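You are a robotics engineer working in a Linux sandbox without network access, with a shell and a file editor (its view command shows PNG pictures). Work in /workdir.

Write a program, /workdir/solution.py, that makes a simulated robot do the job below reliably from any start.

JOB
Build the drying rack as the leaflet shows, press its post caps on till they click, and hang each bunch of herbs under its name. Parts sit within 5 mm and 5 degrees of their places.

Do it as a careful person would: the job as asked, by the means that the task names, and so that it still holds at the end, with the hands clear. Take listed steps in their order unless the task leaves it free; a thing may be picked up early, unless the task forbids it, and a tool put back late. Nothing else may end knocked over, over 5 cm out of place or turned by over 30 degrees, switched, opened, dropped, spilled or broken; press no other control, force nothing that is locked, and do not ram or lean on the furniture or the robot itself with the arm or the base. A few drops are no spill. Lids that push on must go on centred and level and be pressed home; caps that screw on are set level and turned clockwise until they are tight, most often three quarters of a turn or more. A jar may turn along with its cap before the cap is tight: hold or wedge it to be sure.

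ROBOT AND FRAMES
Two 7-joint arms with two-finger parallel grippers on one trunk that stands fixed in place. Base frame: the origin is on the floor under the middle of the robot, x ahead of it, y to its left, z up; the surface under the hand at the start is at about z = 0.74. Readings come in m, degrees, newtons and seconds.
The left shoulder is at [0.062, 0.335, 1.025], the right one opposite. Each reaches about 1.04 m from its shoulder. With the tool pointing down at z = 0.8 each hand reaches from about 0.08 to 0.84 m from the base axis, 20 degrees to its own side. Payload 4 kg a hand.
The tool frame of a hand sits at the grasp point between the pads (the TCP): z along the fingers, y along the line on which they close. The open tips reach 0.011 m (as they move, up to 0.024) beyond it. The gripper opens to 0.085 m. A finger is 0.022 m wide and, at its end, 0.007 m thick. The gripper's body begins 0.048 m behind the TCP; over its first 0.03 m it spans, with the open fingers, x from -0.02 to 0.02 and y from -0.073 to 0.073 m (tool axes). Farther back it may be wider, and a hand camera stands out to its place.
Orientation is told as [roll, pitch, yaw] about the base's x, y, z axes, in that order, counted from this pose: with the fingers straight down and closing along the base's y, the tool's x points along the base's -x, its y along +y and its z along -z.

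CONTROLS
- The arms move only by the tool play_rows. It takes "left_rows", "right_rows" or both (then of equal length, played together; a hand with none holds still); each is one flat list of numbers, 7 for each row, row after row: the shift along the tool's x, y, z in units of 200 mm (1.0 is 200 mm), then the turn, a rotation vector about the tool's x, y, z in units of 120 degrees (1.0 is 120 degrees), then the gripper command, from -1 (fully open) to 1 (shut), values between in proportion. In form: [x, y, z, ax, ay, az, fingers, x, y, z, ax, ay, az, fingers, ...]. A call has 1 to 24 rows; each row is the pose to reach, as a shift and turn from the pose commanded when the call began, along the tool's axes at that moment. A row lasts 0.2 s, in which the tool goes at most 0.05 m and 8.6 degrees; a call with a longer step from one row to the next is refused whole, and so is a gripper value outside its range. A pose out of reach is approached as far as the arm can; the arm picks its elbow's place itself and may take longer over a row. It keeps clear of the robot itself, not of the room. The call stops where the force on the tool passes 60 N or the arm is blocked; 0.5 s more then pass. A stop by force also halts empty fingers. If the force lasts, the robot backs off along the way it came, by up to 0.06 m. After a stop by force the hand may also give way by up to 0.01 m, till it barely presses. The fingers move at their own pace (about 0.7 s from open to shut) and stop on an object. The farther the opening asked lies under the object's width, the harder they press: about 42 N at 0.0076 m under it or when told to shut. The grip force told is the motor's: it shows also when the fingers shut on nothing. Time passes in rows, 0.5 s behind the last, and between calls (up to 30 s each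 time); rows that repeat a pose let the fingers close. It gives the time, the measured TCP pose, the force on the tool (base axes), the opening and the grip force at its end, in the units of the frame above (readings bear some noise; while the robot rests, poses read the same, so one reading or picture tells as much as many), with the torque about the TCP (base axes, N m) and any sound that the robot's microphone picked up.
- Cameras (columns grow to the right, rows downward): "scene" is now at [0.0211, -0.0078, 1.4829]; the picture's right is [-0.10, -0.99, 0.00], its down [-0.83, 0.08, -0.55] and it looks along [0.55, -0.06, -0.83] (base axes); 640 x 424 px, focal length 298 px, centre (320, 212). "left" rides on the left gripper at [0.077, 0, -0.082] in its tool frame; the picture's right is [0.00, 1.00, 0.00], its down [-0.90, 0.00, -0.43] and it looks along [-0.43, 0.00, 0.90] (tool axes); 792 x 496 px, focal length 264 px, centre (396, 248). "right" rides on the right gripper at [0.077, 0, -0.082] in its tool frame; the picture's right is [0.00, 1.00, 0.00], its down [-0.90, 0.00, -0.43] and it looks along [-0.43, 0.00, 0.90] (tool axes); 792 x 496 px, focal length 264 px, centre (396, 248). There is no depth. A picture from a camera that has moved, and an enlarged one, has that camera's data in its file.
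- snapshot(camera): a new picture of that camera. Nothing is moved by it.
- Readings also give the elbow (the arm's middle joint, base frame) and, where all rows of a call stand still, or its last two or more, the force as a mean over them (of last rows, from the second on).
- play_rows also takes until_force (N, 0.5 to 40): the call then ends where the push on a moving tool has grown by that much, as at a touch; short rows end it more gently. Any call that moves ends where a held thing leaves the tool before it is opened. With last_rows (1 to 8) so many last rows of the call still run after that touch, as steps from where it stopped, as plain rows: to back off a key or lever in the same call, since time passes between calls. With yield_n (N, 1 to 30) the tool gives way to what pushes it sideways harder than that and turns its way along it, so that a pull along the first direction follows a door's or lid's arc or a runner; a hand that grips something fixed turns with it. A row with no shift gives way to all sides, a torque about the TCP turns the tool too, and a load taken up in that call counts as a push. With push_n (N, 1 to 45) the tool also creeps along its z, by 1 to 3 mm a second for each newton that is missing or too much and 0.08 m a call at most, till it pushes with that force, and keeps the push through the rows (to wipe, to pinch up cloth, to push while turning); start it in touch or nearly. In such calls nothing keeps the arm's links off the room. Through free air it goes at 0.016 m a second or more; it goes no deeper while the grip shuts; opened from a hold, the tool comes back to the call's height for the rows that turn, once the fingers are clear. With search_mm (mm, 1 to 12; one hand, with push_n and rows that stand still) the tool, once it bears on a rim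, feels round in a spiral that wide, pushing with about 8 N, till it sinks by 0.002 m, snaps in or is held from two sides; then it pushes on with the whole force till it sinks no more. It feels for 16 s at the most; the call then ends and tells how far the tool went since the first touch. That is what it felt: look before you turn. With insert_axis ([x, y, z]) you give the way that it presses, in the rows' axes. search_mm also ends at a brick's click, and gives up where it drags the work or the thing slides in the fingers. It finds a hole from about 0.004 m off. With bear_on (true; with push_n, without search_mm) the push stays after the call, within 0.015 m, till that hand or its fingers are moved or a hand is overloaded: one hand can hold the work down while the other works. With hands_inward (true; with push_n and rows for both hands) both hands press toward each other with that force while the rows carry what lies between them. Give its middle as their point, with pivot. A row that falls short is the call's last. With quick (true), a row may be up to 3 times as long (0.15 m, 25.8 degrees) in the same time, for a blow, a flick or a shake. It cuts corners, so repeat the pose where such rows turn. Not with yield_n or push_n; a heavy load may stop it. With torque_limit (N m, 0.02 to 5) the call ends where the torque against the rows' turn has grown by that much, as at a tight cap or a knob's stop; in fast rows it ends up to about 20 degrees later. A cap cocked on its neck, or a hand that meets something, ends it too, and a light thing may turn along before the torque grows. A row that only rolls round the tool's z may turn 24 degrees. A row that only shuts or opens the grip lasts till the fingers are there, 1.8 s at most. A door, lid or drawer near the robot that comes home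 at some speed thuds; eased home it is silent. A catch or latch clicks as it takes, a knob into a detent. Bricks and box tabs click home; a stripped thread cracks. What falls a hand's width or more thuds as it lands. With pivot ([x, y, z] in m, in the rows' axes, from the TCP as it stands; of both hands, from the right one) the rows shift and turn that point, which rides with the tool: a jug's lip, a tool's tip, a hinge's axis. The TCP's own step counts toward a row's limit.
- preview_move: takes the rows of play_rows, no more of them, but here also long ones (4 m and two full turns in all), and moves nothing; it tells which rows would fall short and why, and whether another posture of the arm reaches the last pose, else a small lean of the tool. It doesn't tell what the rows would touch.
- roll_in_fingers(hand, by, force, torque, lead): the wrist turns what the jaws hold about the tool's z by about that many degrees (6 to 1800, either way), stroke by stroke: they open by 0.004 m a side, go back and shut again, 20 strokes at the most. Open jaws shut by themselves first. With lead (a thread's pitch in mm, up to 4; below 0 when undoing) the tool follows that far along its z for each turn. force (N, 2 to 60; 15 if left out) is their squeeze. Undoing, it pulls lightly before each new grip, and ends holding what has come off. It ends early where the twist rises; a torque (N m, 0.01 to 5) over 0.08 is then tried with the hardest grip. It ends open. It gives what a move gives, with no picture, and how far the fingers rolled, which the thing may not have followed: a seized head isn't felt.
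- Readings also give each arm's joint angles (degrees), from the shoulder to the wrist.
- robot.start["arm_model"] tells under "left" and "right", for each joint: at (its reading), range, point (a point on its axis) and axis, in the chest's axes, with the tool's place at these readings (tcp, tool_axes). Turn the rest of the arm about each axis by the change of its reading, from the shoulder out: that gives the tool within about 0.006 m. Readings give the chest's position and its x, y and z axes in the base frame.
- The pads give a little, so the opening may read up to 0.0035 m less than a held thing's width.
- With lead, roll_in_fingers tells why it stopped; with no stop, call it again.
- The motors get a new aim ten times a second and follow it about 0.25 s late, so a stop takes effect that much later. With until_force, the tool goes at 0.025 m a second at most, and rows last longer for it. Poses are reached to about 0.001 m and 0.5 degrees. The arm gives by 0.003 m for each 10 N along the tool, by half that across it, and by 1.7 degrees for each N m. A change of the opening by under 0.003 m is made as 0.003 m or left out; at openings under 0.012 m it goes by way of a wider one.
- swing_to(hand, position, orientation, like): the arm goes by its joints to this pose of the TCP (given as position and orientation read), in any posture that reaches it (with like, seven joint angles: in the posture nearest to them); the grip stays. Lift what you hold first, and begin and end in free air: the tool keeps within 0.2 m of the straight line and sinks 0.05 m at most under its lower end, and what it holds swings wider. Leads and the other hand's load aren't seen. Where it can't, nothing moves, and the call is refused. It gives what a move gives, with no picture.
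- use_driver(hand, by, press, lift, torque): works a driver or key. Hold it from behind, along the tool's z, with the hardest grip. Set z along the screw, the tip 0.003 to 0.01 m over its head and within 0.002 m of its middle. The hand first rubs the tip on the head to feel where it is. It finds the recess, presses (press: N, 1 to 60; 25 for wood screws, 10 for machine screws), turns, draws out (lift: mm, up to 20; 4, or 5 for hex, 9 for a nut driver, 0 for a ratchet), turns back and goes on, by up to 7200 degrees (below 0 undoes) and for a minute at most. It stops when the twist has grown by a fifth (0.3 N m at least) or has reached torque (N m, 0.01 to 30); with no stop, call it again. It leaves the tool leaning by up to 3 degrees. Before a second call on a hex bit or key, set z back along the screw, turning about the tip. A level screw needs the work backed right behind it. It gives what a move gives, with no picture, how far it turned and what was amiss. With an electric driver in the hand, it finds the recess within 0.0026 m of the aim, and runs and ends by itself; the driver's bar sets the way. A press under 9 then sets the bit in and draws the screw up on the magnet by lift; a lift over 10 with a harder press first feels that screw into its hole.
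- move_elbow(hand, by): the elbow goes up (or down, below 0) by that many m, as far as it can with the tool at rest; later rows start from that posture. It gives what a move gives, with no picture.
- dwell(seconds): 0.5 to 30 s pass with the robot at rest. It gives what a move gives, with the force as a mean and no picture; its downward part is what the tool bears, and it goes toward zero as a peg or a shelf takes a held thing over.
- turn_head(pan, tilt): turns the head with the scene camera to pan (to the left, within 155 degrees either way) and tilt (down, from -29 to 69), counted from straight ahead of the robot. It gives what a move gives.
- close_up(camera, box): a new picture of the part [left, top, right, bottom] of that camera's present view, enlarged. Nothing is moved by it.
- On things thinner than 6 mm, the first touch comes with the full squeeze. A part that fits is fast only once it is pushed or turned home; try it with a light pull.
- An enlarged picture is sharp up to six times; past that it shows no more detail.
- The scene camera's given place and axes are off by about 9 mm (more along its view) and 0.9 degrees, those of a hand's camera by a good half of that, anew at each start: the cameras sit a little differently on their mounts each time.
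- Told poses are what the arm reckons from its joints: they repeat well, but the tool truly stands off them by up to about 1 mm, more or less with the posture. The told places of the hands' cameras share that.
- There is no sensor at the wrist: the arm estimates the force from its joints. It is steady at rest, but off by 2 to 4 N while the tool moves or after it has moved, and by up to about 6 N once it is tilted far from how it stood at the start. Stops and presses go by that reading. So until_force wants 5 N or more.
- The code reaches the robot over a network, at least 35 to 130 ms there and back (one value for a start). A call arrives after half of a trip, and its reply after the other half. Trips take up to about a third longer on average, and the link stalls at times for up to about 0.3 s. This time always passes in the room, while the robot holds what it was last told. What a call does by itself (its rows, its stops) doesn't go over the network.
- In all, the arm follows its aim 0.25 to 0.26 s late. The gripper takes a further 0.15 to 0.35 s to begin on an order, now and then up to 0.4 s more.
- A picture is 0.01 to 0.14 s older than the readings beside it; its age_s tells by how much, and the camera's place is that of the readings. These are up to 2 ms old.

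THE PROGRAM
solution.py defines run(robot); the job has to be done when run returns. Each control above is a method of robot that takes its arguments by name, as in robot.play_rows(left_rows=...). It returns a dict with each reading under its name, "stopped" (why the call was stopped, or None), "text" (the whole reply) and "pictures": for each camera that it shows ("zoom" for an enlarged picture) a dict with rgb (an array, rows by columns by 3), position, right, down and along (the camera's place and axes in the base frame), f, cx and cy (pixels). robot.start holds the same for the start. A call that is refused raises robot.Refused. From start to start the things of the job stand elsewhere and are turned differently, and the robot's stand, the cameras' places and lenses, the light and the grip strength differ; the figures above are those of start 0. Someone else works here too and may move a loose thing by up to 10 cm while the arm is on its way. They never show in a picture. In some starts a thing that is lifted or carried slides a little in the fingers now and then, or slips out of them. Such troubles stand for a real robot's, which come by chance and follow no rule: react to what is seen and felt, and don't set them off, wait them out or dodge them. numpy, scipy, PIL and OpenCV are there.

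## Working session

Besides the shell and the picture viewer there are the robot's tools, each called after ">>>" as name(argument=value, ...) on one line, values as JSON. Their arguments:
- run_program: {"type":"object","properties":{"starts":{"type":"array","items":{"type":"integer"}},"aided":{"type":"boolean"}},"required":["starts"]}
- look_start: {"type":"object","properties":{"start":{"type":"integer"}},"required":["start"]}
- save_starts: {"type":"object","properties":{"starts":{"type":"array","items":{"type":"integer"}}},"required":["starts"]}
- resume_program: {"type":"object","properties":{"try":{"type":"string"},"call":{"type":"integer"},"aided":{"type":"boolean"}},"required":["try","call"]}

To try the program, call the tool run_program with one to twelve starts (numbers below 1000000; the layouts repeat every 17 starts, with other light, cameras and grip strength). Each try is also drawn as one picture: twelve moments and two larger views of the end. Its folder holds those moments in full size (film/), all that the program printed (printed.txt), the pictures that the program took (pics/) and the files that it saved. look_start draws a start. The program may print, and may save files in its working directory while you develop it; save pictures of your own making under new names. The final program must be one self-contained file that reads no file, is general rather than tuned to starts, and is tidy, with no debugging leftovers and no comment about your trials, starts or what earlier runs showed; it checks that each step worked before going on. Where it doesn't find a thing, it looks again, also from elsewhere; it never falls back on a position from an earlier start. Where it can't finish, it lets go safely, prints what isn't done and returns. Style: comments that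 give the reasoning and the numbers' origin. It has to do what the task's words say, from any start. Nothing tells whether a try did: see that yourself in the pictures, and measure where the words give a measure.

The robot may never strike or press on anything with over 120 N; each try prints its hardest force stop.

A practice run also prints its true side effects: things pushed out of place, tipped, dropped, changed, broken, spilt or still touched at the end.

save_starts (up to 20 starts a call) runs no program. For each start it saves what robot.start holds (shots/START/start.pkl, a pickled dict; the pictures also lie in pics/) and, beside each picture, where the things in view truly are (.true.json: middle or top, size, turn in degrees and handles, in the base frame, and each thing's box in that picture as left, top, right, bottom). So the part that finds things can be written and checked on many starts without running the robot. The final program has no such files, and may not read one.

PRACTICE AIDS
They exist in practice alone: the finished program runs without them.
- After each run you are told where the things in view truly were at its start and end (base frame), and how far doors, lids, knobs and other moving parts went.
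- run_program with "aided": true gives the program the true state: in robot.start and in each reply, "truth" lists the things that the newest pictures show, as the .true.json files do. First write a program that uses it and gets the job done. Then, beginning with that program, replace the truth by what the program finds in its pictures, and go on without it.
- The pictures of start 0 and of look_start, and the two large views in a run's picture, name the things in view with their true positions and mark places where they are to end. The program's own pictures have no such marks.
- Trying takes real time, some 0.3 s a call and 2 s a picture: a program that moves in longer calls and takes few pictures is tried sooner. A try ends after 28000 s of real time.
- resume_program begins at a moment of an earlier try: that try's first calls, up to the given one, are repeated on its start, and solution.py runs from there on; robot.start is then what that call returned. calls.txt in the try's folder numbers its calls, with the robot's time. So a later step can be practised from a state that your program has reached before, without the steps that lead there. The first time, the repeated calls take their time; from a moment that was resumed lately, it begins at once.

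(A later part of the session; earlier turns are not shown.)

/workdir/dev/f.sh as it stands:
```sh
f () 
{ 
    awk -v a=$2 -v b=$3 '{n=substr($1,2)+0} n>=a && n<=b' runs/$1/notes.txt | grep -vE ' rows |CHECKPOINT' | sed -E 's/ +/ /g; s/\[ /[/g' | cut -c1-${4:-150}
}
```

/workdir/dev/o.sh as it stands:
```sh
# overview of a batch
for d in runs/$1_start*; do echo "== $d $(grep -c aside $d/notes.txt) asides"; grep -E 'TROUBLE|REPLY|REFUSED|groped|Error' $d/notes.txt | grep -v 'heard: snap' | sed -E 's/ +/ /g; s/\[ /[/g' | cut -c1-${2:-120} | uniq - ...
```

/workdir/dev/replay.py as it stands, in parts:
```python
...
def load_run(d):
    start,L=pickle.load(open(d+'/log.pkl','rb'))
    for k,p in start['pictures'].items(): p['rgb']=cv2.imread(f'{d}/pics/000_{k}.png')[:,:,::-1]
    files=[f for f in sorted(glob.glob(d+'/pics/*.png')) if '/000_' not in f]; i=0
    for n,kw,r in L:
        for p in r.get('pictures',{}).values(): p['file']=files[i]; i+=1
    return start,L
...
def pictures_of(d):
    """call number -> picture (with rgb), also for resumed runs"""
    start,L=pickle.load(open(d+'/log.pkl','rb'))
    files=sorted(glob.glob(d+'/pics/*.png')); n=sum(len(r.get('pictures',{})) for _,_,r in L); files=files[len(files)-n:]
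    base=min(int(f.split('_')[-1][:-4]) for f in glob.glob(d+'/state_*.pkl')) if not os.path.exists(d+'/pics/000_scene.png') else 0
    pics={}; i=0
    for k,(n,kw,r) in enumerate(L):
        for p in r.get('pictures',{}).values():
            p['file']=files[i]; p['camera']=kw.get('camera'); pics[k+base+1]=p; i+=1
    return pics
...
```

>>> run_program(starts=[26,27,28,32,33,22,29,24])

```text
start 26: the program ran to its end; ended at 1065 s after 615 calls; force stops 0; side effects: rack knob1 is still touched; picture: runs/020_start26/film.png
truly, at the start (base frame, m): rack base middle [0.711, 0.079, 0.757], turned -3.0 degrees; rack post middle [0.341, 0.03, 0.75], turned 87.0 degrees; drying screen middle [0.47, 0.237, 0.748], turned -4.0 degrees; wooden key middle [0.517, -0.452, 0.746], turned 164.0 degrees; wooden key middle [0.365, -0.48, 0.746], turned 140.0 degrees; rack post middle [0.391, 0.006, 0.75], turned 88.0 degrees; drying screen middle [0.483, 0.356, 0.748], turned 0.0 degrees; wooden key middle [0.363, -0.411, 0.746], turned -98.0 degrees; wooden key middle [0.618, -0.415, 0.746], turned -70.0 degrees; lavender bunch middle [0.568, -0.263, 0.752], turned -90.0 degrees; marigold bunch middle [0.445, -0.193, 0.752], turned -89.0 degrees; mint bunch middle [0.571, -0.337, 0.752], turned -91.0 degrees; rose bunch middle [0.384, -0.341, 0.752], turned -98.0 degrees; chamomile bunch middle [0.601, -0.183, 0.752], turned -109.0 degrees; cornflower bunch middle [0.404, -0.261, 0.752], turned -100.0 degrees; peg rail middle [0.483, 0.013, 0.749], turned -91.0 degrees
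truly, at the end (base frame, m): rack base middle [0.649, -0.002, 0.757], turned -82.0 degrees; rack post middle [0.667, -0.135, 0.879], turned 98.0 degrees; drying screen middle [0.648, -0.002, 0.81], turned -82.0 degrees; wooden key middle [0.627, 0.132, 0.796], turned -82.0 degrees; wooden key middle [0.662, -0.136, 0.796], turned -82.0 degrees; rack post middle [0.631, 0.132, 0.879], turned 98.0 degrees; drying screen middle [0.649, -0.002, 0.852], turned -82.0 degrees; wooden key middle [0.662, -0.136, 0.838], turned -83.0 degrees; wooden key middle [0.626, 0.132, 0.838], turned -82.0 degrees; lavender bunch middle [0.568, -0.263, 0.752], turned -90.0 degrees; marigold bunch middle [0.445, -0.193, 0.752], turned -89.0 degrees; mint bunch middle [0.571, -0.337, 0.752], turned -91.0 degrees; rose bunch middle [0.384, -0.341, 0.752], turned -98.0 degrees; chamomile bunch middle [0.632, -0.211, 0.752], turned 100.0 degrees; cornflower bunch middle [0.404, -0.261, 0.752], turned -100.0 degrees; peg rail middle [0.63, -0.004, 0.994], turned -82.0 degrees
real 1976 cpu 187 calls 615 {'t': 1065.1, 'pics': 220, 'base': 0, 'troubles': 9}

start 27: the program ran to its end; ended at 1278 s after 713 calls; force stops 0; side effects: none; picture: runs/020_start27/film.png
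truly, at the start (base frame, m): rack base middle [0.705, -0.02, 0.757], turned 166.0 degrees; rack post middle [0.339, -0.08, 0.75], turned 94.0 degrees; drying screen middle [0.478, 0.17, 0.748], turned 5.0 degrees; wooden key middle [0.39, -0.575, 0.746], turned 140.0 degrees; wooden key middle [0.362, -0.451, 0.746], turned -45.0 degrees; rack post middle [0.391, -0.038, 0.75], turned 93.0 degrees; drying screen middle [0.525, 0.305, 0.748], turned -2.0 degrees; wooden key middle [0.599, -0.481, 0.746], turned -96.0 degrees; wooden key middle [0.492, -0.499, 0.746], turned 34.0 degrees; lavender bunch middle [0.603, -0.326, 0.752], turned -80.0 degrees; marigold bunch middle [0.415, -0.262, 0.752], turned -102.0 degrees; mint bunch middle [0.67, -0.413, 0.752], turned -76.0 degrees; rose bunch middle [0.488, -0.389, 0.752], turned -92.0 degrees; chamomile bunch middle [0.599, -0.248, 0.752], turned -88.0 degrees; cornflower bunch middle [0.416, -0.332, 0.752], turned -83.0 degrees; peg rail middle [0.582, -0.159, 0.749], turned 0.0 degrees
truly, at the end (base frame, m): rack base middle [0.649, -0.021, 0.757], turned -93.0 degrees; rack post middle [0.641, -0.155, 0.879], turned 87.0 degrees; drying screen middle [0.649, -0.019, 0.81], turned -93.0 degrees; wooden key middle [0.651, 0.114, 0.796], turned -92.0 degrees; wooden key middle [0.636, -0.155, 0.838], turned -94.0 degrees; rack post middle [0.656, 0.114, 0.879], turned 87.0 degrees; drying screen middle [0.649, -0.02, 0.852], turned -93.0 degrees; wooden key middle [0.636, -0.155, 0.796], turned -93.0 degrees; wooden key middle [0.651, 0.115, 0.838], turned -92.0 degrees; lavender bunch middle [0.626, 0.078, 0.94], turned -93.0 degrees; marigold bunch middle [0.623, 0.039, 0.94], turned -93.0 degrees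; mint bunch middle [0.622, 0.0, 0.94], turned -93.0 degrees; rose bunch middle [0.619, -0.039, 0.94], turned -93.0 degrees; chamomile bunch middle [0.617, -0.077, 0.94], turned -93.0 degrees; cornflower bunch middle [0.614, -0.116, 0.94], turned -91.0 degrees; peg rail middle [0.63, -0.02, 0.994], turned -93.0 degrees
The rack is built and the herbs are hung.
real 2333 cpu 249 calls 713 {'t': 1277.7, 'pics': 267, 'base': 0, 'troubles': 2}

start 28: the program ran to its end; ended at 1257 s after 716 calls; force stops 0; side effects: none; picture: runs/020_start28/film.png
truly, at the start (base frame, m): rack base middle [0.734, -0.001, 0.757], turned -14.0 degrees; rack post middle [0.361, -0.019, 0.75], turned 92.0 degrees; drying screen middle [0.484, 0.183, 0.748], turned 2.0 degrees; wooden key middle [0.355, -0.547, 0.746], turned 40.0 degrees; wooden key middle [0.561, -0.563, 0.746], turned -30.0 degrees; rack post middle [0.403, -0.05, 0.75], turned 90.0 degrees; drying screen middle [0.504, 0.307, 0.748], turned -1.0 degrees; wooden key middle [0.634, -0.52, 0.746], turned -176.0 degrees; wooden key middle [0.456, -0.519, 0.746], turned 134.0 degrees; lavender bunch middle [0.637, -0.328, 0.752], turned -90.0 degrees; marigold bunch middle [0.425, -0.25, 0.752], turned -91.0 degrees; mint bunch middle [0.644, -0.419, 0.752], turned -85.0 degrees; rose bunch middle [0.439, -0.371, 0.752], turned -89.0 degrees; chamomile bunch middle [0.657, -0.199, 0.752], turned -122.0 degrees; cornflower bunch middle [0.422, -0.314, 0.752], turned -88.0 degrees; peg rail middle [0.492, -0.041, 0.749], turned 80.0 degrees
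truly, at the end (base frame, m): rack base middle [0.637, 0.034, 0.757], turned -84.0 degrees; rack post middle [0.622, 0.169, 0.879], turned 96.0 degrees; drying screen middle [0.638, 0.034, 0.81], turned 96.0 degrees; wooden key middle [0.618, 0.168, 0.838], turned -84.0 degrees; wooden key middle [0.647, -0.101, 0.838], turned -83.0 degrees; rack post middle [0.652, -0.1, 0.879], turned 96.0 degrees; drying screen middle [0.638, 0.035, 0.852], turned -84.0 degrees; wooden key middle [0.618, 0.168, 0.796], turned -84.0 degrees; wooden key middle [0.648, -0.101, 0.796], turned -84.0 degrees; lavender bunch middle [0.599, 0.128, 0.94], turned -84.0 degrees; marigold bunch middle [0.603, 0.089, 0.94], turned -84.0 degrees; mint bunch middle [0.607, 0.05, 0.94], turned -84.0 degrees; rose bunch middle [0.611, 0.012, 0.94], turned -84.0 degrees; chamomile bunch middle [0.616, -0.027, 0.94], turned -83.0 degrees; cornflower bunch middle [0.621, -0.066, 0.94], turned -83.0 degrees; peg rail middle [0.619, 0.032, 0.994], turned -84.0 degrees
The rack is built and the herbs are hung.
real 2158 cpu 254 calls 716 {'t': 1256.9, 'pics': 265, 'base': 0}

start 32: the program ran to its end; ended at 1270 s after 741 calls; force stops 0; side effects: none; picture: runs/020_start32/film.png
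truly, at the start (base frame, m): rack base middle [0.72, 0.071, 0.757], turned -169.0 degrees; rack post middle [0.345, 0.042, 0.75], turned 82.0 degrees; drying screen middle [0.489, 0.29, 0.748], turned 4.0 degrees; wooden key middle [0.392, -0.401, 0.746], turned -177.0 degrees; wooden key middle [0.701, -0.196, 0.746], turned -139.0 degrees; rack post middle [0.403, 0.05, 0.75], turned 90.0 degrees; drying screen middle [0.505, 0.409, 0.748], turned 0.0 degrees; wooden key middle [0.448, -0.397, 0.746], turned -166.0 degrees; wooden key middle [0.465, -0.481, 0.746], turned -85.0 degrees; lavender bunch middle [0.584, -0.215, 0.752], turned -84.0 degrees; marigold bunch middle [0.401, -0.164, 0.752], turned -80.0 degrees; mint bunch middle [0.615, -0.325, 0.752], turned -115.0 degrees; rose bunch middle [0.432, -0.284, 0.752], turned -89.0 degrees; chamomile bunch middle [0.634, -0.103, 0.752], turned -82.0 degrees; cornflower bunch middle [0.422, -0.228, 0.752], turned -93.0 degrees; peg rail middle [0.481, 0.064, 0.749], turned -87.0 degrees
truly, at the end (base frame, m): rack base middle [0.585, 0.097, 0.757], turned -94.0 degrees; rack post middle [0.575, -0.037, 0.879], turned 86.0 degrees; drying screen middle [0.586, 0.098, 0.852], turned 86.0 degrees; wooden key middle [0.57, -0.037, 0.796], turned -94.0 degrees; wooden key middle [0.59, 0.232, 0.838], turned -94.0 degrees; rack post middle [0.595, 0.232, 0.879], turned 85.0 degrees; drying screen middle [0.584, 0.097, 0.81], turned -94.0 degrees; wooden key middle [0.59, 0.232, 0.796], turned -94.0 degrees; wooden key middle [0.57, -0.037, 0.838], turned -94.0 degrees; lavender bunch middle [0.563, 0.197, 0.94], turned -94.0 degrees; marigold bunch middle [0.56, 0.158, 0.94], turned -94.0 degrees; mint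 bunch middle [0.557, 0.119, 0.94], turned -94.0 degrees; rose bunch middle [0.555, 0.08, 0.94], turned -93.0 degrees; chamomile bunch middle [0.551, 0.042, 0.94], turned -93.0 degrees; cornflower bunch middle [0.552, 0.002, 0.94], turned -94.0 degrees; peg rail middle [0.566, 0.099, 0.994], turned -94.0 degrees
The rack is built and the herbs are hung.
real 2148 cpu 181 calls 741 {'t': 1270.2, 'pics': 263, 'base': 0, 'troubles': 2}

start 33: the program ran to its end; ended at 41 s after 15 calls; force stops 0; side effects: none; picture: runs/020_start33/film.png
truly, at the start (base frame, m): rack base middle [0.849, -0.039, 0.757], turned -166.0 degrees; rack post middle [0.431, -0.09, 0.75], turned 91.0 degrees; drying screen middle [0.584, 0.196, 0.748], turned 1.0 degrees; wooden key middle [0.463, -0.478, 0.746], turned 129.0 degrees; wooden key middle [0.582, -0.586, 0.746], turned 14.0 degrees; rack post middle [0.482, -0.094, 0.75], turned 92.0 degrees; drying screen middle [0.605, 0.309, 0.748], turned 0.0 degrees; wooden key middle [0.596, -0.45, 0.746], turned -140.0 degrees; wooden key middle [0.708, -0.529, 0.746], turned 141.0 degrees; lavender bunch middle [0.708, -0.323, 0.752], turned -84.0 degrees; marigold bunch middle [0.522, -0.273, 0.752], turned -88.0 degrees; mint bunch middle [0.722, -0.432, 0.752], turned -92.0 degrees; rose bunch middle [0.562, -0.374, 0.752], turned -93.0 degrees; chamomile bunch middle [0.667, -0.261, 0.752], turned -91.0 degrees; cornflower bunch middle [0.521, -0.322, 0.752], turned -90.0 degrees; peg rail middle [0.606, -0.032, 0.749], turned -85.0 degrees
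truly, at the end (base frame, m): rack base middle [0.849, -0.039, 0.757], turned -166.0 degrees; rack post middle [0.431, -0.09, 0.75], turned 91.0 degrees; drying screen middle [0.584, 0.196, 0.748], turned 1.0 degrees; wooden key middle [0.463, -0.478, 0.746], turned 129.0 degrees; wooden key middle [0.582, -0.586, 0.746], turned 14.0 degrees; rack post middle [0.482, -0.094, 0.75], turned 92.0 degrees; drying screen middle [0.605, 0.309, 0.748], turned 0.0 degrees; wooden key middle [0.596, -0.45, 0.746], turned -140.0 degrees; wooden key middle [0.708, -0.529, 0.746], turned 141.0 degrees; lavender bunch middle [0.708, -0.323, 0.752], turned -84.0 degrees; marigold bunch middle [0.522, -0.273, 0.752], turned -88.0 degrees; mint bunch middle [0.722, -0.432, 0.752], turned -92.0 degrees; rose bunch middle [0.562, -0.374, 0.752], turned -93.0 degrees; chamomile bunch middle [0.667, -0.261, 0.752], turned -91.0 degrees; cornflower bunch middle [0.521, -0.322, 0.752], turned -90.0 degrees; peg rail middle [0.606, -0.032, 0.749], turned -85.0 degrees
real 145 cpu 71 calls 15 {'t': 40.9, 'pics': 6, 'base': 0, 'troubles': 9}

start 22: the program ran to its end; ended at 1089 s after 610 calls; force stops 0; side effects: rack beam is still touched; rack post2 is still touched; picture: runs/020_start22/film.png
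truly, at the start (base frame, m): rack base middle [0.794, 0.055, 0.757], turned -81.0 degrees; rack post middle [0.497, 0.096, 0.75], turned 90.0 degrees; drying screen middle [0.683, 0.297, 0.748], turned 1.0 degrees; wooden key middle [0.644, -0.309, 0.746], turned -155.0 degrees; wooden key middle [0.587, -0.453, 0.746], turned -8.0 degrees; rack post middle [0.548, 0.023, 0.75], turned 95.0 degrees; drying screen middle [0.663, 0.413, 0.748], turned 0.0 degrees; wooden key middle [0.837, -0.387, 0.746], turned -78.0 degrees; wooden key middle [0.741, -0.394, 0.746], turned -86.0 degrees; lavender bunch middle [0.772, -0.228, 0.752], turned -84.0 degrees; marigold bunch middle [0.555, -0.171, 0.752], turned -87.0 degrees; mint bunch middle [0.76, -0.282, 0.752], turned -90.0 degrees; rose bunch middle [0.542, -0.322, 0.752], turned -119.0 degrees; chamomile bunch middle [0.724, -0.166, 0.752], turned -94.0 degrees; cornflower bunch middle [0.595, -0.229, 0.752], turned -84.0 degrees; peg rail middle [0.641, 0.032, 0.749], turned -90.0 degrees
truly, at the end (base frame, m): rack base middle [0.689, -0.063, 0.757], turned -84.0 degrees; rack post middle [0.677, 0.079, 0.879], turned 96.0 degrees; drying screen middle [0.691, -0.06, 0.81], turned -84.0 degrees; wooden key middle [0.671, 0.073, 0.796], turned -84.0 degrees; wooden key middle [0.701, -0.192, 0.838], turned -84.0 degrees; rack post middle [0.707, -0.189, 0.879], turned -84.0 degrees; drying screen middle [0.692, -0.057, 0.852], turned -84.0 degrees; wooden key middle [0.671, 0.076, 0.838], turned -85.0 degrees; wooden key middle [0.699, -0.195, 0.796], turned -84.0 degrees; lavender bunch middle [0.798, -0.206, 0.752], turned 1.0 degrees; marigold bunch middle [0.563, -0.229, 0.752], turned -175.0 degrees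; mint bunch middle [0.778, -0.296, 0.752], turned -64.0 degrees; rose bunch middle [0.537, -0.33, 0.752], turned -136.0 degrees; chamomile bunch middle [0.772, -0.216, 0.752], turned -4.0 degrees; cornflower bunch middle [0.551, -0.301, 0.752], turned -146.0 degrees; peg rail middle [0.677, -0.049, 0.994], turned -84.0 degrees
real 2075 cpu 228 calls 610 {'t': 1088.4, 'pics': 218, 'base': 0, 'troubles': 9}

start 29: the program ran to its end; ended at 1519 s after 771 calls; force stops 0; side effects: none; picture: runs/020_start29/film.png
truly, at the start (base frame, m): rack base middle [0.774, 0.092, 0.757], turned -88.0 degrees; rack post middle [0.498, 0.105, 0.75], turned 82.0 degrees; drying screen middle [0.666, 0.349, 0.748], turned 0.0 degrees; wooden key middle [0.631, -0.373, 0.746], turned -143.0 degrees; wooden key middle [0.705, -0.352, 0.746], turned -5.0 degrees; rack post middle [0.553, 0.1, 0.75], turned 90.0 degrees; drying screen middle [0.655, 0.459, 0.748], turned 0.0 degrees; wooden key middle [0.567, -0.407, 0.746], turned 175.0 degrees; wooden key middle [0.597, -0.295, 0.746], turned 109.0 degrees; lavender bunch middle [0.743, -0.178, 0.752], turned -83.0 degrees; marigold bunch middle [0.575, -0.111, 0.752], turned -97.0 degrees; mint bunch middle [0.79, -0.244, 0.752], turned -95.0 degrees; rose bunch middle [0.586, -0.23, 0.752], turned -91.0 degrees; chamomile bunch middle [0.724, -0.119, 0.752], turned -92.0 degrees; cornflower bunch middle [0.579, -0.171, 0.752], turned -87.0 degrees; peg rail middle [0.636, 0.105, 0.749], turned -80.0 degrees
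truly, at the end (base frame, m): rack base middle [0.636, 0.026, 0.757], turned -89.0 degrees; rack post middle [0.639, -0.11, 0.879], turned 91.0 degrees; drying screen middle [0.637, 0.025, 0.81], turned -89.0 degrees; wooden key middle [0.628, 0.16, 0.796], turned -89.0 degrees; wooden key middle [0.628, 0.161, 0.838], turned -89.0 degrees; rack post middle [0.632, 0.16, 0.879], turned 91.0 degrees; drying screen middle [0.637, 0.025, 0.852], turned -89.0 degrees; wooden key middle [0.634, -0.109, 0.796], turned -89.0 degrees; wooden key middle [0.634, -0.11, 0.838], turned -88.0 degrees; lavender bunch middle [0.605, 0.122, 0.94], turned -89.0 degrees; marigold bunch middle [0.606, 0.083, 0.94], turned -89.0 degrees; mint bunch middle [0.606, 0.044, 0.94], turned -89.0 degrees; rose bunch middle [0.609, 0.005, 0.94], turned -89.0 degrees; chamomile bunch middle [0.608, -0.034, 0.94], turned -88.0 degrees; cornflower bunch middle [0.609, -0.073, 0.94], turned -89.0 degrees; peg rail middle [0.617, 0.025, 0.994], turned -89.0 degrees
The rack is built and the herbs are hung.
real 2649 cpu 384 calls 771 {'t': 1518.8, 'pics': 267, 'base': 0}

start 24: the program ran to its end; ended at 1592 s after 983 calls; force stops 0; side effects: none; picture: runs/020_start24/film.png
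truly, at the start (base frame, m): rack base middle [0.712, -0.009, 0.757], turned -93.0 degrees; rack post middle [0.448, -0.012, 0.75], turned 92.0 degrees; drying screen middle [0.676, 0.234, 0.748], turned -177.0 degrees; wooden key middle [0.531, -0.484, 0.746], turned -10.0 degrees; wooden key middle [0.724, -0.53, 0.746], turned 138.0 degrees; rack post middle [0.493, -0.017, 0.75], turned 90.0 degrees; drying screen middle [0.62, 0.381, 0.748], turned 5.0 degrees; wooden key middle [0.464, -0.464, 0.746], turned 127.0 degrees; wooden key middle [0.639, -0.444, 0.746], turned -131.0 degrees; lavender bunch middle [0.682, -0.267, 0.752], turned -91.0 degrees; marigold bunch middle [0.525, -0.212, 0.752], turned -91.0 degrees; mint bunch middle [0.667, -0.355, 0.752], turned -98.0 degrees; rose bunch middle [0.506, -0.35, 0.752], turned -92.0 degrees; chamomile bunch middle [0.684, -0.215, 0.752], turned -87.0 degrees; cornflower bunch middle [0.541, -0.294, 0.752], turned -92.0 degrees; peg rail middle [0.576, -0.014, 0.749], turned -91.0 degrees
truly, at the end (base frame, m): rack base middle [0.662, 0.0, 0.757], turned -95.0 degrees; rack post middle [0.673, 0.135, 0.879], turned 85.0 degrees; drying screen middle [0.662, -0.001, 0.852], turned 85.0 degrees; wooden key middle [0.668, 0.135, 0.838], turned -95.0 degrees; wooden key middle [0.646, -0.134, 0.838], turned -95.0 degrees; rack post middle [0.651, -0.135, 0.879], turned 86.0 degrees; drying screen middle [0.662, -0.001, 0.81], turned -95.0 degrees; wooden key middle [0.668, 0.135, 0.796], turned -95.0 degrees; wooden key middle [0.646, -0.134, 0.796], turned -95.0 degrees; lavender bunch middle [0.641, 0.099, 0.94], turned -95.0 degrees; marigold bunch middle [0.639, 0.061, 0.94], turned -95.0 degrees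; mint bunch middle [0.636, 0.022, 0.94], turned -95.0 degrees; rose bunch middle [0.631, -0.017, 0.94], turned -94.0 degrees; chamomile bunch middle [0.629, -0.056, 0.94], turned -94.0 degrees; cornflower bunch middle [0.625, -0.095, 0.94], turned -93.0 degrees; peg rail middle [0.643, 0.001, 0.994], turned -95.0 degrees
The rack is built and the herbs are hung.
real 2836 cpu 303 calls 983 {'t': 1592.0, 'pics': 334, 'base': 0, 'troubles': 5}
```

```bash
cd /workdir; bash dev/o.sh 020 150
```

```text
== runs/020_start22 4 asides
1 [451 818s] TROUBLE the left arm fell short of its way (None)
1 [512 896s] TROUBLE the left cap won't go home
2 [576 1007s] TROUBLE the cap can't be made out in the fingers
1 [603 1071s] REPLY stopped (left hand): the held thing left the tool; the commanded pose is now the measured one | stopped (left hand): the held thing 
1 [604 1075s] REPLY heard: pop
1 [605 1076s] TROUBLE the cap slipped out of the left hand
2 [607 1086s] TROUBLE the right arm fell short of its way (None)
2 [610 1088s] TROUBLE no hand can get at the right cap
== runs/020_start24 5 asides
1 [28 72s] TROUBLE the screen is not where it lay
1 [437 774s] TROUBLE the cap is not where it lay
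1 [452 805s] REPLY stopped (right hand): the held thing left the tool; the commanded pose is now the measured one | stopped (right hand): the held thing
1 [456 814s] TROUBLE the cap slipped out of the right hand
2 [532 918s] REPLY stopped in row 1 (right hand): the arm was blocked; the commanded pose is now the measured one
1 [597 979s] TROUBLE the left cap won't go home
3 [625 1042s] REPLY stopped in row 1 (right hand): the arm was blocked; the commanded pose is now the measured one
1 [741 1181s] REPLY heard: thud | stopped in row 9 (left hand): the held thing left the tool; the commanded pose is now the measured one
1 [741 1181s] TROUBLE the cap slipped out of the left hand
== runs/020_start26 7 asides
1 [93 204s] TROUBLE the post is not where it lay
1 [478 840s] TROUBLE the cap sits too askew in the fingers
2 [512 898s] TROUBLE the left arm fell short of its way (None)
1 [570 1003s] REPLY right hand out of reach, approached as far as the arm can: row 6 (row 6: joint 4, 6 at its end (1 is at the shoulder); short by 0.00
1 [571 1004s] REPLY right hand out of reach, approached as far as the arm can: row 2 (row 2: joint 4, 6 at its end (1 is at the shoulder); short by 0.00
1 [571 1004s] TROUBLE the right arm fell short of its way (None)
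1 [615 1065s] TROUBLE the cap sits too askew in the fingers
3 [615 1065s] TROUBLE there is no place to lay the cap aside
== runs/020_start27 2 asides
1 [97 223s] REPLY the right tool went since the first touch: [-0.0005, 0.0018, -0.0012]
1 [99 223s] groped -0.06 [0.15 0.5 0.06]
1 [417 762s] REPLY stopped in row 7 (left hand): the held thing left the tool; the commanded pose is now the measured one
1 [417 762s] TROUBLE the cap slipped out of the left hand
1 [428 779s] REPLY stopped in row 6 (left hand): the held thing left the tool; the commanded pose is now the measured one
1 [428 779s] TROUBLE the cap slipped out of the left hand
== runs/020_start28 2 asides
== runs/020_start29 8 asides
1 [615 1208s] REFUSED it found no way there; nothing moved
== runs/020_start32 4 asides
1 [442 796s] TROUBLE the fingers missed the cap
2 [452 812s] REFUSED it found no way there; nothing moved
1 [494 871s] TROUBLE the cap is not where it lay
== runs/020_start33 9 asides
9 [15 41s] TROUBLE there is no place to lay the screen aside
```

```bash
cd /workdir && . dev/f.sh; f 020_start27 405 441 130; echo; f 020_start32 432 446 130; f 020_start32 486 497 130; echo; f 020_start24 428 457 130
```

```text
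[407 738s] holds the rail 0.77 630 0.68 [-0.08 -0.1 -0.02 0.13 -0.06 0.15]
[407 738s] fill the left cap left 1.85 [0.45 0.49 0.75]
[412 754s] confirm cap 0.67 0.37 46 [-0.98 -0.05 -0.68 -0. 2.6 0. ]
[415 760s] took cap 21.6 31.9 [2.1 -0.2 -1.3]
[416 760s] confirm cap 0.63 0.37 38 [2.01 -0.05 -1.85 -0. 0.9 0. ]
[417 762s] REPLY stopped in row 7 (left hand): the held thing left the tool; the commanded pose is now the measured one
[417 762s] TROUBLE the cap slipped out of the left hand
[420 766s] cap [0.99 0.3 ]
[420 766s] fill the left cap left 1.2 [0.37 0.41 0.75]
[423 771s] confirm cap 0.92 0.89 46 [0.46 0.09 0.58 -0. -2.65 -0. ]
[426 778s] took cap 22.0 31.3 [1.9 1.1 0.2]
[427 778s] confirm cap 0.89 0.78 37 [-0.7 -0.11 -0.36 0.01 -0.29 -0. ]
[428 779s] REPLY stopped in row 6 (left hand): the held thing left the tool; the commanded pose is now the measured one
[428 779s] TROUBLE the cap slipped out of the left hand
[431 784s] cap [0.94]
[431 784s] fill the left cap left 1.12 [0.39 0.43 0.75]
[434 789s] confirm cap 0.94 0.91 46 [-0.76 0.15 0.37 -0.01 1.72 0. ]
[437 795s] took cap 21.6 31.2 [0.1 -1.4 -0.6]
[438 795s] confirm cap 0.85 0.7 37 [-0.86 0.04 -0.24 0.01 0.54 -0. ]

[436 787s] confirm cap 0.55 0.28 46 [0.08 0.14 -1.49 -0. -3.55 0. ]
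[439 793s] took cap 30.4 28.3 [-2.6 -0.9 1.9]
[442 796s] confirm cap 0.59 0.3 46 [-3.21 0.05 -1.74 -0. -4.15 0. ]
[442 796s] TROUBLE the fingers missed the cap
[442 796s] fill the left cap left 2.3 [0.49 0.55 0.75]
[445 801s] confirm cap 0.94 0.89 46 [-1.27 0.1 0.73 -0. 0.21 0. ]
[488 862s] confirm cap 0.53 0.2 46 [-0.64 -0.13 -0.55 0. 2.03 0. ]
[491 868s] took cap 13.4 0.0 [-1.4 -0.8 2.9]
[494 871s] confirm cap 0.06 0.09 46 [-1.49 0. -0.28 -0. -1.77 -0. ]
[494 871s] TROUBLE the cap is not where it lay
[497 876s] cap [0.92 0.28 0.28]
[497 876s] fill the right cap left 2.23 [0.71 0.6 0.75]
[497 876s] swing left 2 [-42.7 40.5 -29.3 68.1 14.5 60.7 17. ] to [-49.03 50.09 -41.99 104.65 107.4 27.76 -92.37] 0.45

[431 764s] confirm cap 0.72 0.52 46 [-0.63 -0.13 1.21 -0. 5.56 0. ]
[434 770s] took cap 21.2 21.0 [0.6 0.6 -0.9]
[435 770s] confirm cap 0.45 0.29 34 [0.05 -0.06 0.13 -0. 0.04 -0. ]
[437 774s] TROUBLE the cap is not where it lay
[440 778s] cap [1.]
[440 778s] fill the left cap right 3.05 [0.45 0.23 0.75]
[445 792s] confirm cap 0.93 0.91 46 [1.68 -0.24 -0.3 -0.01 -0.59 -0. ]
[448 798s] took cap 22.1 21.2 [0.5 1. 2.4]
[449 798s] confirm cap 0.84 0.67 46 [0.44 -0.21 -0.56 -0.01 -0.37 0. ]
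[451 803s] swing right 3 [55.2 58.3 -30.6 77.6 76.8 61.3 -113.9] to [52.58 32.1 28.1 81.81 -52.5 23. -134.21] 0.28
[452 805s] REPLY stopped (right hand): the held thing left the tool; the commanded pose is now the measured one | stopped (right h
[456 814s] TROUBLE the cap slipped out of the right hand
```

```bash
cd /workdir && cat dev/pic.py; sed -n '/^LIKELY/,/^def flowers/p' src/35_find.py | head -90; python3 dev/pic.py pics/m.png 0.5 4 020_start27:412,416,423,427 020_start32:436,442,488,494 020_start24:431,435,445,449
```

```text
"""pic.py out scale cols run:call ... : montage of the pictures taken at these calls"""
exec(open('/workdir/dev/replay.py').read())
fs=[]
for a in sys.argv[4:]:
    d,c=a.split(':'); P=pictures_of('/workdir/runs/'+d)
    for k in c.split(','): fs.append(P[int(k)]['file'])
os.system(f'python3 /workdir/dev/mont.py {sys.argv[1]} {sys.argv[3]} {sys.argv[2]} 0.8 '+' '.join(fs))
LIKELY = 0.47  # parts in plain view score 0.6 to 0.95, and look-alikes under 0.45


def tones(view):
    """The picture as brightness, warmth (red over blue) and green, in logarithms and relative
    to the table, which cancels the light's strength and cast. The table's colour is the
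    commonest one that a camera first sees at table height ahead of the robot."""
    if not hasattr(view, "tones"):
        r, g, b = np.log(view.smooth + 14).transpose(2, 0, 1)
        colour = np.dstack([(r + g + b) / 3, r - b, g - (r + b) / 2])
        if view.camera.table is None:
            points = Plan((0.4, -0.5), (0.9, 0.5), 0.01).points(TABLE)
            sample = view.at(colour, view.project(points[view.shows(points)])[0])
            alike = cdist(sample[::10, 1:], sample[:, 1:]) < 0.06
            view.camera.table = np.median(sample[alike[alike.sum(1).argmax()]], axis=0)
        sample = colour[::3, ::3].reshape(-1, 3)
        sample = sample[sample[:, 0] > np.log(55)]  # the black fingers have no colour to speak of
        table = sample[np.abs(sample[:, 1:] - view.camera.table[1:]).max(1) < 0.06]
        view.tones = colour - (np.median(table, axis=0) if len(table) > 1000 else view.camera.table)
        # Shade moves the table's colour by up to 0.1; the palest flowers lie 0.3 from it.
        view.things = np.clip((np.hypot(view.tones[..., 1], 1.6 * view.tones[..., 2]) - 0.11) / 0.12, 0, 1)
        view.wood = np.clip((view.tones[..., 1] - 0.25) / 0.2, 0, 1)  # wood is 0.6 to 0.8 warmer
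    return view.tones


def colours(views, points, shapes=(), of="tones"):
    """The tones (or the share of things other than bare table) at points, averaged over the
    views that show them; NaN where none does."""
    total, count = 0.0, np.zeros(len(points))
    for view in views:
        tones(view)
        seen = view.shows(points)
        for shape, T in shapes:
            seen[seen] = ~hidden(shape.boxes, apply(inv(T), points[seen]), apply(inv(T), view.eye))
        weight = seen / np.sum((points - view.eye) ** 2, axis=1) ** 2  # near views are the sharper
        values = view.at(getattr(view, of), view.project(points)[0]).reshape(len(points), -1)
        total, count = total + weight[:, None] * values, count + weight
    return total / np.where(count > 0, count, np.nan)[:, None]


def average(values, otherwise):
    values = values[np.isfinite(values).all(1)]
    return values.mean(0) if len(values) >= 3 else np.full(values.shape[1], otherwise)


class Plan:
    """A grid over the table, seen from above: rows along x, columns along y."""

    def __init__(self, lo, hi, cell):
        self.lo, self.cell = np.array(lo[:2], float), cell
        self.shape = tuple(np.ceil((np.array(hi[:2]) - self.lo) / cell).astype(int) + 1)

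    def point(self, index, z=0.0):
        index = np.asarray(index, float)
        return np.concatenate([self.lo + index * self.cell, np.full(index.shape[:-1] + (1,), z)], axis=-1)

    def points(self, z):
        return self.point(np.indices(self.shape).reshape(2, -1).T, z)

    def index(self, points):
        return (np.asarray(points)[..., :2] - self.lo) / self.cell

    def footprint(self, boxes, T, margin=0.0):
        mask = np.zeros(self.shape, np.uint8)
        for lo, hi in boxes:
            corners = apply(T, list(itertools.product(*zip(lo - margin, hi + margin))))
            hull = cv2.convexHull(np.rint(16 * self.index(corners)[:, ::-1]).astype(np.int32))
            cv2.fillConvexPoly(mask, hull, 1, cv2.LINE_8, 4)
        return mask > 0

    def outline(self, kind, T, margin=0.0):
        return binary_fill_holes(self.footprint(kind.bulk, T, margin))


def hull(mask):
    outline = cv2.convexHull(np.argwhere(mask)[:, ::-1].astype(np.int32))
    return cv2.fillConvexPoly(np.zeros(mask.shape, np.uint8), outline, 1) > 0


def centred(kind, cell):
    """A grid about the origin that holds a part at any turn."""
    half = np.ceil((kind.length / 2 * 1.1 + 0.02) / cell) * cell
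    return Plan((-half, -half), (half - cell / 2, half - cell / 2), cell)


def template(kind, T, cell):
    """A part's plan at T as weights: the part sums to 1, a band of table round it to -1."""
    plan = centred(kind, cell)
    inside = plan.footprint(kind.shape.boxes, T, -cell / 3)
    filled = binary_fill_holes(plan.footprint(kind.bulk if kind is not BUNCH else kind.shape.boxes, T))
```

View /workdir/pics/m.png

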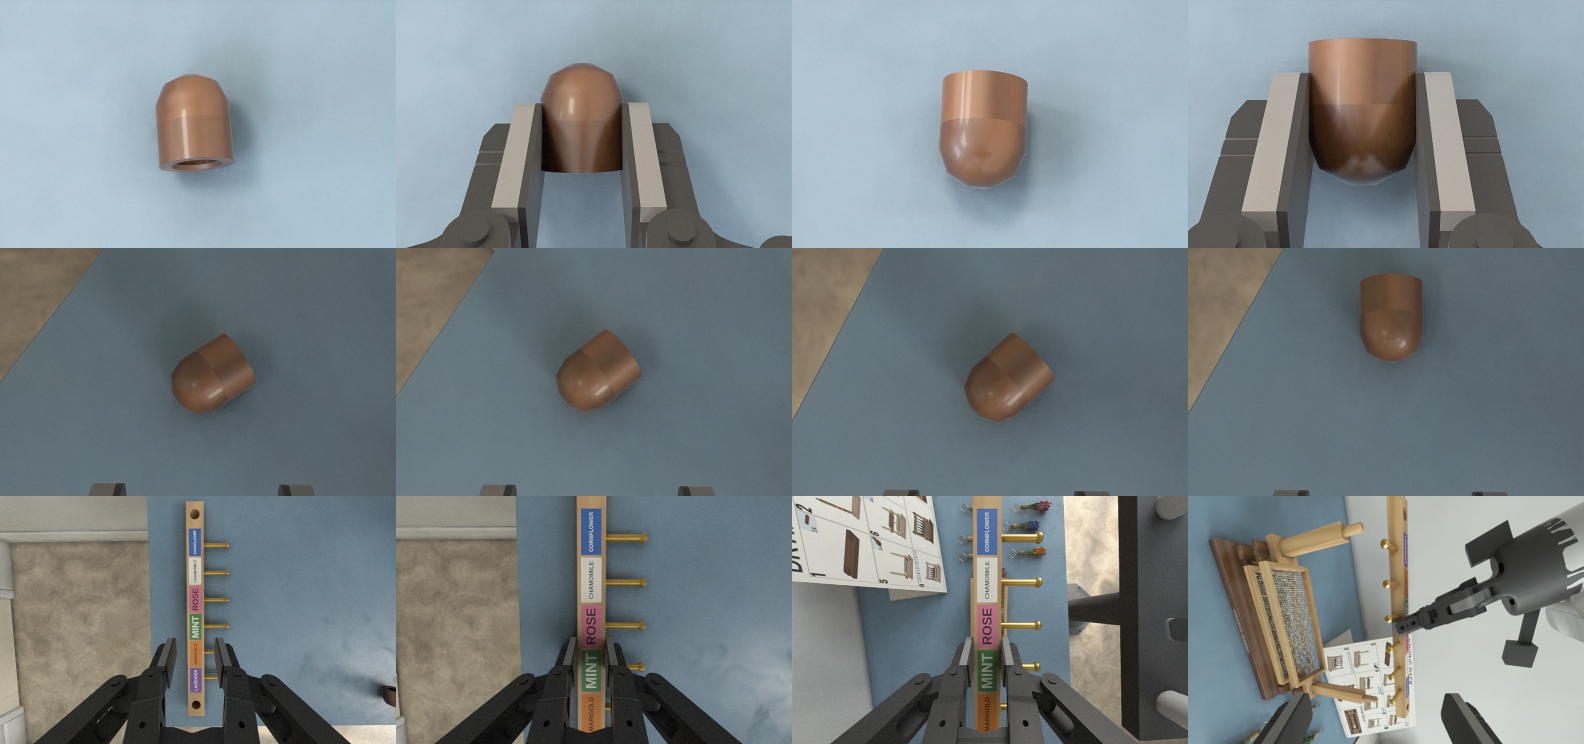

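```bash
cd /workdir && sed -n '/^def candidates/,/^def flowers/p' src/35_find.py; . dev/f.sh; f 020_start22 444 470 140
```

```text
def candidates(kind, rest, plan, things, level, count):
    """The poses at which a part's plan best matches the map of things, which is NaN off the table."""
    off, things = binary_dilation(np.isnan(things), iterations=3), np.nan_to_num(things, nan=1.0)
    step = 3 if kind.length > 0.2 else 10
    best, yaws = np.full(plan.shape, -1.0, np.float32), np.zeros(plan.shape)
    for yaw in range(0, 360, step):
        score = cv2.filter2D(things, -1, template(kind, turn(Z, yaw) @ rest, plan.cell), borderType=cv2.BORDER_REPLICATE)
        yaws[score > best] = yaw
        best = np.maximum(best, score)
    found, best[off] = [], -1
    while len(found) < count and best.max() > 0.35:
        index = np.unravel_index(best.argmax(), best.shape)
        found.append(pose(plan.point(index, level)) @ turn(Z, yaws[index]))
        best[plan.outline(kind, found[-1] @ rest, 8 * MM)] = -1
        best[index] = -1
    return found


def lying(kind, T, mm, degrees, height=0.7):
    """The guess for a part that lies on the table. A bunch has no flat face to lie level on."""
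    height, tilt = (2.0, 3.0) if kind is BUNCH else (height, 0.15)
    return Guess(kind.shape, T, spread((mm, mm, height), (tilt, tilt, degrees)), pose(apply(T, kind.middle)))


def likeness(kind, T, views, others=()):
    """How well the pictures show this part lying at T, from 0 to 1: it must cover its place
    in its own tone, with bare table about it."""
    rng = np.random.default_rng(0)
    boxes = kind.shape.boxes
    sizes = np.cbrt(np.prod(boxes[:, 1] - boxes[:, 0], axis=1))  # so that pegs and tenons have a say
    picked = boxes[rng.choice(len(boxes), 300, p=sizes / sizes.sum())]
    inner = apply(T, picked[:, 0] + rng.uniform(0.15, 0.85, (300, 3)) * (picked[:, 1] - picked[:, 0]))
    corners = apply(T, kind.corners)
    plan = Plan(corners.min(0) - 0.012, corners.max(0) + 0.012, 2 * MM)
    gap = distance_transform_edt(~plan.outline(kind, T)) * plan.cell
    band = plan.point(np.argwhere((gap > 3 * MM) & (gap < 8 * MM)), corners[:, 2].min())
    cover = colours(views, inner, others, "things")
    if np.isfinite(cover).mean() < 0.25:
        return 0.0
    about = colours(views, band, list(others) + [(kind.shape, T)], "things" if kind is BUNCH else "wood")
    bare = 1 - average(about, 1.0)[0]
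    light, warmth, green = np.nanmedian(colours(views, inner, others), axis=0)
    # Walnut is 0.3 to 0.9 darker than the table, the pale wood about as bright. Glare may pale either.
    amiss = {"dark": sum((light > -0.1, warmth < 0.35, green > 0.03)), "light": sum((light < -0.3, warmth < 0.35)),
             "herb": 9 * (stems(T, views) < 0.06)}[kind.tone]
    return average(cover, 0.0)[0] * bare * 0.75 ** amiss


def patch(T, x, y, z):
    """Points that fill a box (ranges in mm) of a part at T."""
    return apply(T, np.array(list(itertools.product(*(np.linspace(*r, 6) for r in (x, y, z))))) * MM)


def stems(T, views):
    """How green a bunch at T is between its twine and its flowers."""
    return average(colours(views, patch(T, (-3, 3), (-3, 3), (-60, -42))), 0.0)[2]


def flowers(T, views):
[445 809s] measure 2 0.46 0.83 382 [-1.96 0.4 -1.71 -0.16 -0.98 0.05] [-0.07 -0.21 -0.18 0.07 0. 0.03] [-0.05 -0.34 -1.18]
[445 809s] aim 12.0 [-0.37 0.23 -2.96]
[450 815s] measure 2 0.43 0.87 395 [-1.57 -0.16 0.27 -0.05 0.01 0.09] [0.46 0.39 0.15 0.12 -0.02 -0.02] [-0.09 -0.08 -1.23]
[450 815s] aim 4.0 [-0.83 1.14 0.49]
[451 818s] TROUBLE the left arm fell short of its way (None)
[455 834s] watch 33 [-0.44 0.9 -0.03]
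[456 834s] rack 0 0.63 408 [-1.17 0.48 0.5 -0.07 -0.03 -0.16]
[458 834s] measure 2 0.56 0.76 338 [2.83 0.17 1.42 -0.36 9.13 0.5 ] [-1.48 -0.06 0. -0.08 0.02 -0.1 ] [0.09 -0.72 -0.39]
[461 838s] measure 2 0.42 0.84 384 [-2.23 -0.14 -1.18 -0.05 -3.85 0.12] [-0.13 0.21 -0.13 0.01 -0.02 -0.08] [0.18 -0.77 -0.34]
[461 838s] aim 12.0 [0.27 1.47 -2.78]
[465 842s] measure 2 0.41 0.84 402 [0.09 -0.03 -0.56 -0.04 -5.88 0.01] [0.21 -0.27 0.22 0.01 0.02 -0.02] [0.09 -0.68 -0.37]
[465 842s] aim 4.0 [-0.39 0.55 -1.04]
[468 845s] measure 2 0.44 0.85 437 [0.33 0.07 0.3 0.2 0.83 -0.29] [-0.03 0.32 -0.09 -0. -0. 0.03] [0. -0.71 -0.35]
[468 845s] aim 4.0 [0.18 0.44 0.41]
```

```bash
cd /workdir && sed -n '/^def settle/,/^def reconcile/p' src/35_find.py; sed -i "s#files=sorted(glob.glob(d+'/pics/\*.png')); n=#files=sorted(glob.glob(d+'/pics/*.png'),key=lambda f:(int(f.split('/')[-1].split('_')[0]),f)); n=#; s#for f in sorted(glob.glob(d+'/pics/\*.png')) if#for f in sorted(glob.glob(d+'/pics/*.png'),key=lambda f:(int(f.split('/')[-1].split('_')[0]),f)) if#" dev/replay.py; . dev/f.sh; f 020_start22 425 444 100 | grep -E 'confirm|took|fill'; f 020_start26 455 480 100 | grep -E 'confirm|took|fill|measure'; f 020_start24 455 535 100 | grep -E 'confirm|took|fill|measure|reach|press '| head -20; python3 dev/mont.py pics/m.png 2 0.5 1 runs/020_start22/fit_0445.jpg runs/020_start22/fit_0468.jpg $(ls runs/020_start26/fit_047[0-8].jpg | tail -2) $(ls runs/020_start24/fit_05[23]*.jpg | tail -2)
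```

```text
def settle(kind, T, views, others, mm, degrees):
    """A score from 0 to 1 for a part lying near T, and its fitted guess."""
    guess = lying(kind, T, mm, degrees)
    fit([guess], views, others)
    return likeness(kind, guess.T, views, others) * (0.5 + 0.5 * guess.share), guess


def spot(kind, rests, views, plan, things, level, others, count):
    """The poses of up to count parts of a kind, the likeliest first. things is the map of what
    is still unexplained, and others are the (shape, pose) of the parts already known."""
    found = []
    for rest in rests:
        for place in candidates(kind, rest, plan, things, level, count + 2):
            # Plans hardly tell a post's foot from its top, or a cap's mouth from its dome.
            yaws = {POST: (0, 180), RAIL: (0, 180), CAP: range(0, 360, 45)}.get(kind, (0,))
            degrees = 1.5 if kind.length > 0.2 else 15 if kind is CAP else 5
            tries = [settle(kind, place @ turn(Z, yaw) @ rest, views, others, 3.0, degrees) for yaw in yaws]
            found.append(max(tries, key=lambda t: t[0]))
    note(kind.name, np.array(sorted((f[0] for f in found), reverse=True)))  # dev
    distinct = []
    for score, guess in sorted(found, key=lambda t: -t[0]):
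        middle = apply(guess.T, kind.middle)
        if score > LIKELY and all(np.linalg.norm(apply(U, kind.middle) - middle) > 0.02 for U in distinct):
            distinct.append(guess.T)
    return distinct[:count]


def reconcile(views, points):
[426 770s] fill the left cap left 1.43 [0.55 0.6 0.75]
[431 785s] confirm cap 0.66 0.33 46 [0.94 0.06 -1.91 -0. -3.6 -0. ]
[434 792s] took cap 21.1 21.5 [0.6 -1.6 2.9]
[435 792s] confirm cap 0.56 0.19 36 [0.46 -0.06 -1.77 -0. 0.89 -0. ]
[458 801s] fill the right cap left 2.62 [0.64 0.48 0.75]
[462 812s] confirm cap 0.67 0.35 46 [2.28 -0.02 0.17 -0. -2.73 -0. ]
[465 818s] took cap 21.6 33.0 [-0.3 0.7 -0.7]
[466 818s] confirm cap 0.61 0.28 39 [0.57 0.05 -0.84 -0. 0.33 0. ]
[473 832s] measure 2 0.4 0.78 389 [-5.23 0.69 -2.6 -0.14 -0.42 -0.11] [0.17 0.89 -0.19 -0.15 -0.06 -
[477 837s] measure 2 0.52 0.79 470 [-1.02 0.37 -1.51 -0.15 -2.04 0.14] [0.45 -0.28 0.05 0.06 0.06 -0
[459 824s] fill the left cap right 3.06 [0.45 0.21 0.75]
[466 842s] confirm cap 0.95 0.96 46 [1.49 -0.12 -1.24 -0.01 -1.92 -0. ]
[469 847s] took cap 21.6 23.8 [0.5 -0.6 2.5]
[470 847s] confirm cap 0.89 0.78 36 [0.49 -0.1 -0.32 -0.01 -0.25 -0. ]
[480 866s] measure 2 0.84 0.8 299 [-0.96 -0.16 1.52 -0.03 -0.3 0.09] [-0.56 1.52 -0.87 -0.12 0.04 0.
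[484 871s] measure 2 0.87 0.84 419 [-0.12 0.06 0.24 0. 0.14 0.1 ] [0.17 0.33 -0.09 -0.04 -0.08 -0.07
[488 876s] measure 2 0.81 0.86 418 [-0.05 -0.06 0.13 0.04 0.23 0.1 ] [0.07 -0.37 0.15 0.08 -0.08 -0.
[488 876s] reach 7.0 5.17 [0.16 -0.33 -5.17]
[506 890s] measure 2 0.73 0.82 368 [-5.58 -0.34 -3.13 -0.11 2.05 0.4 ] [-0.53 0.84 -0.03 -0.09 0.07 
[506 890s] press 1.51 [1.7 -0.5 5.1] 
[509 894s] measure 2 0.84 0.88 436 [-0.22 -0.14 0.17 -0.28 1.46 0.52] [0.17 -0.46 -0.03 0.02 -0.03 0
[514 899s] measure 2 0.85 0.83 428 [0.03 0.01 -0.03 -0.05 -0.04 0.14] [0.17 0.26 0.15 0.05 -0.02 -0.
[518 904s] measure 2 0.77 0.8 386 [0.03 0.07 -0.04 0.16 -0.66 -0.1 ] [-0.22 0.2 -0.18 -0.1 0.06 -0.2
[518 904s] reach 7.0 4.18 [-0.53 -0.4 -4.18]
```

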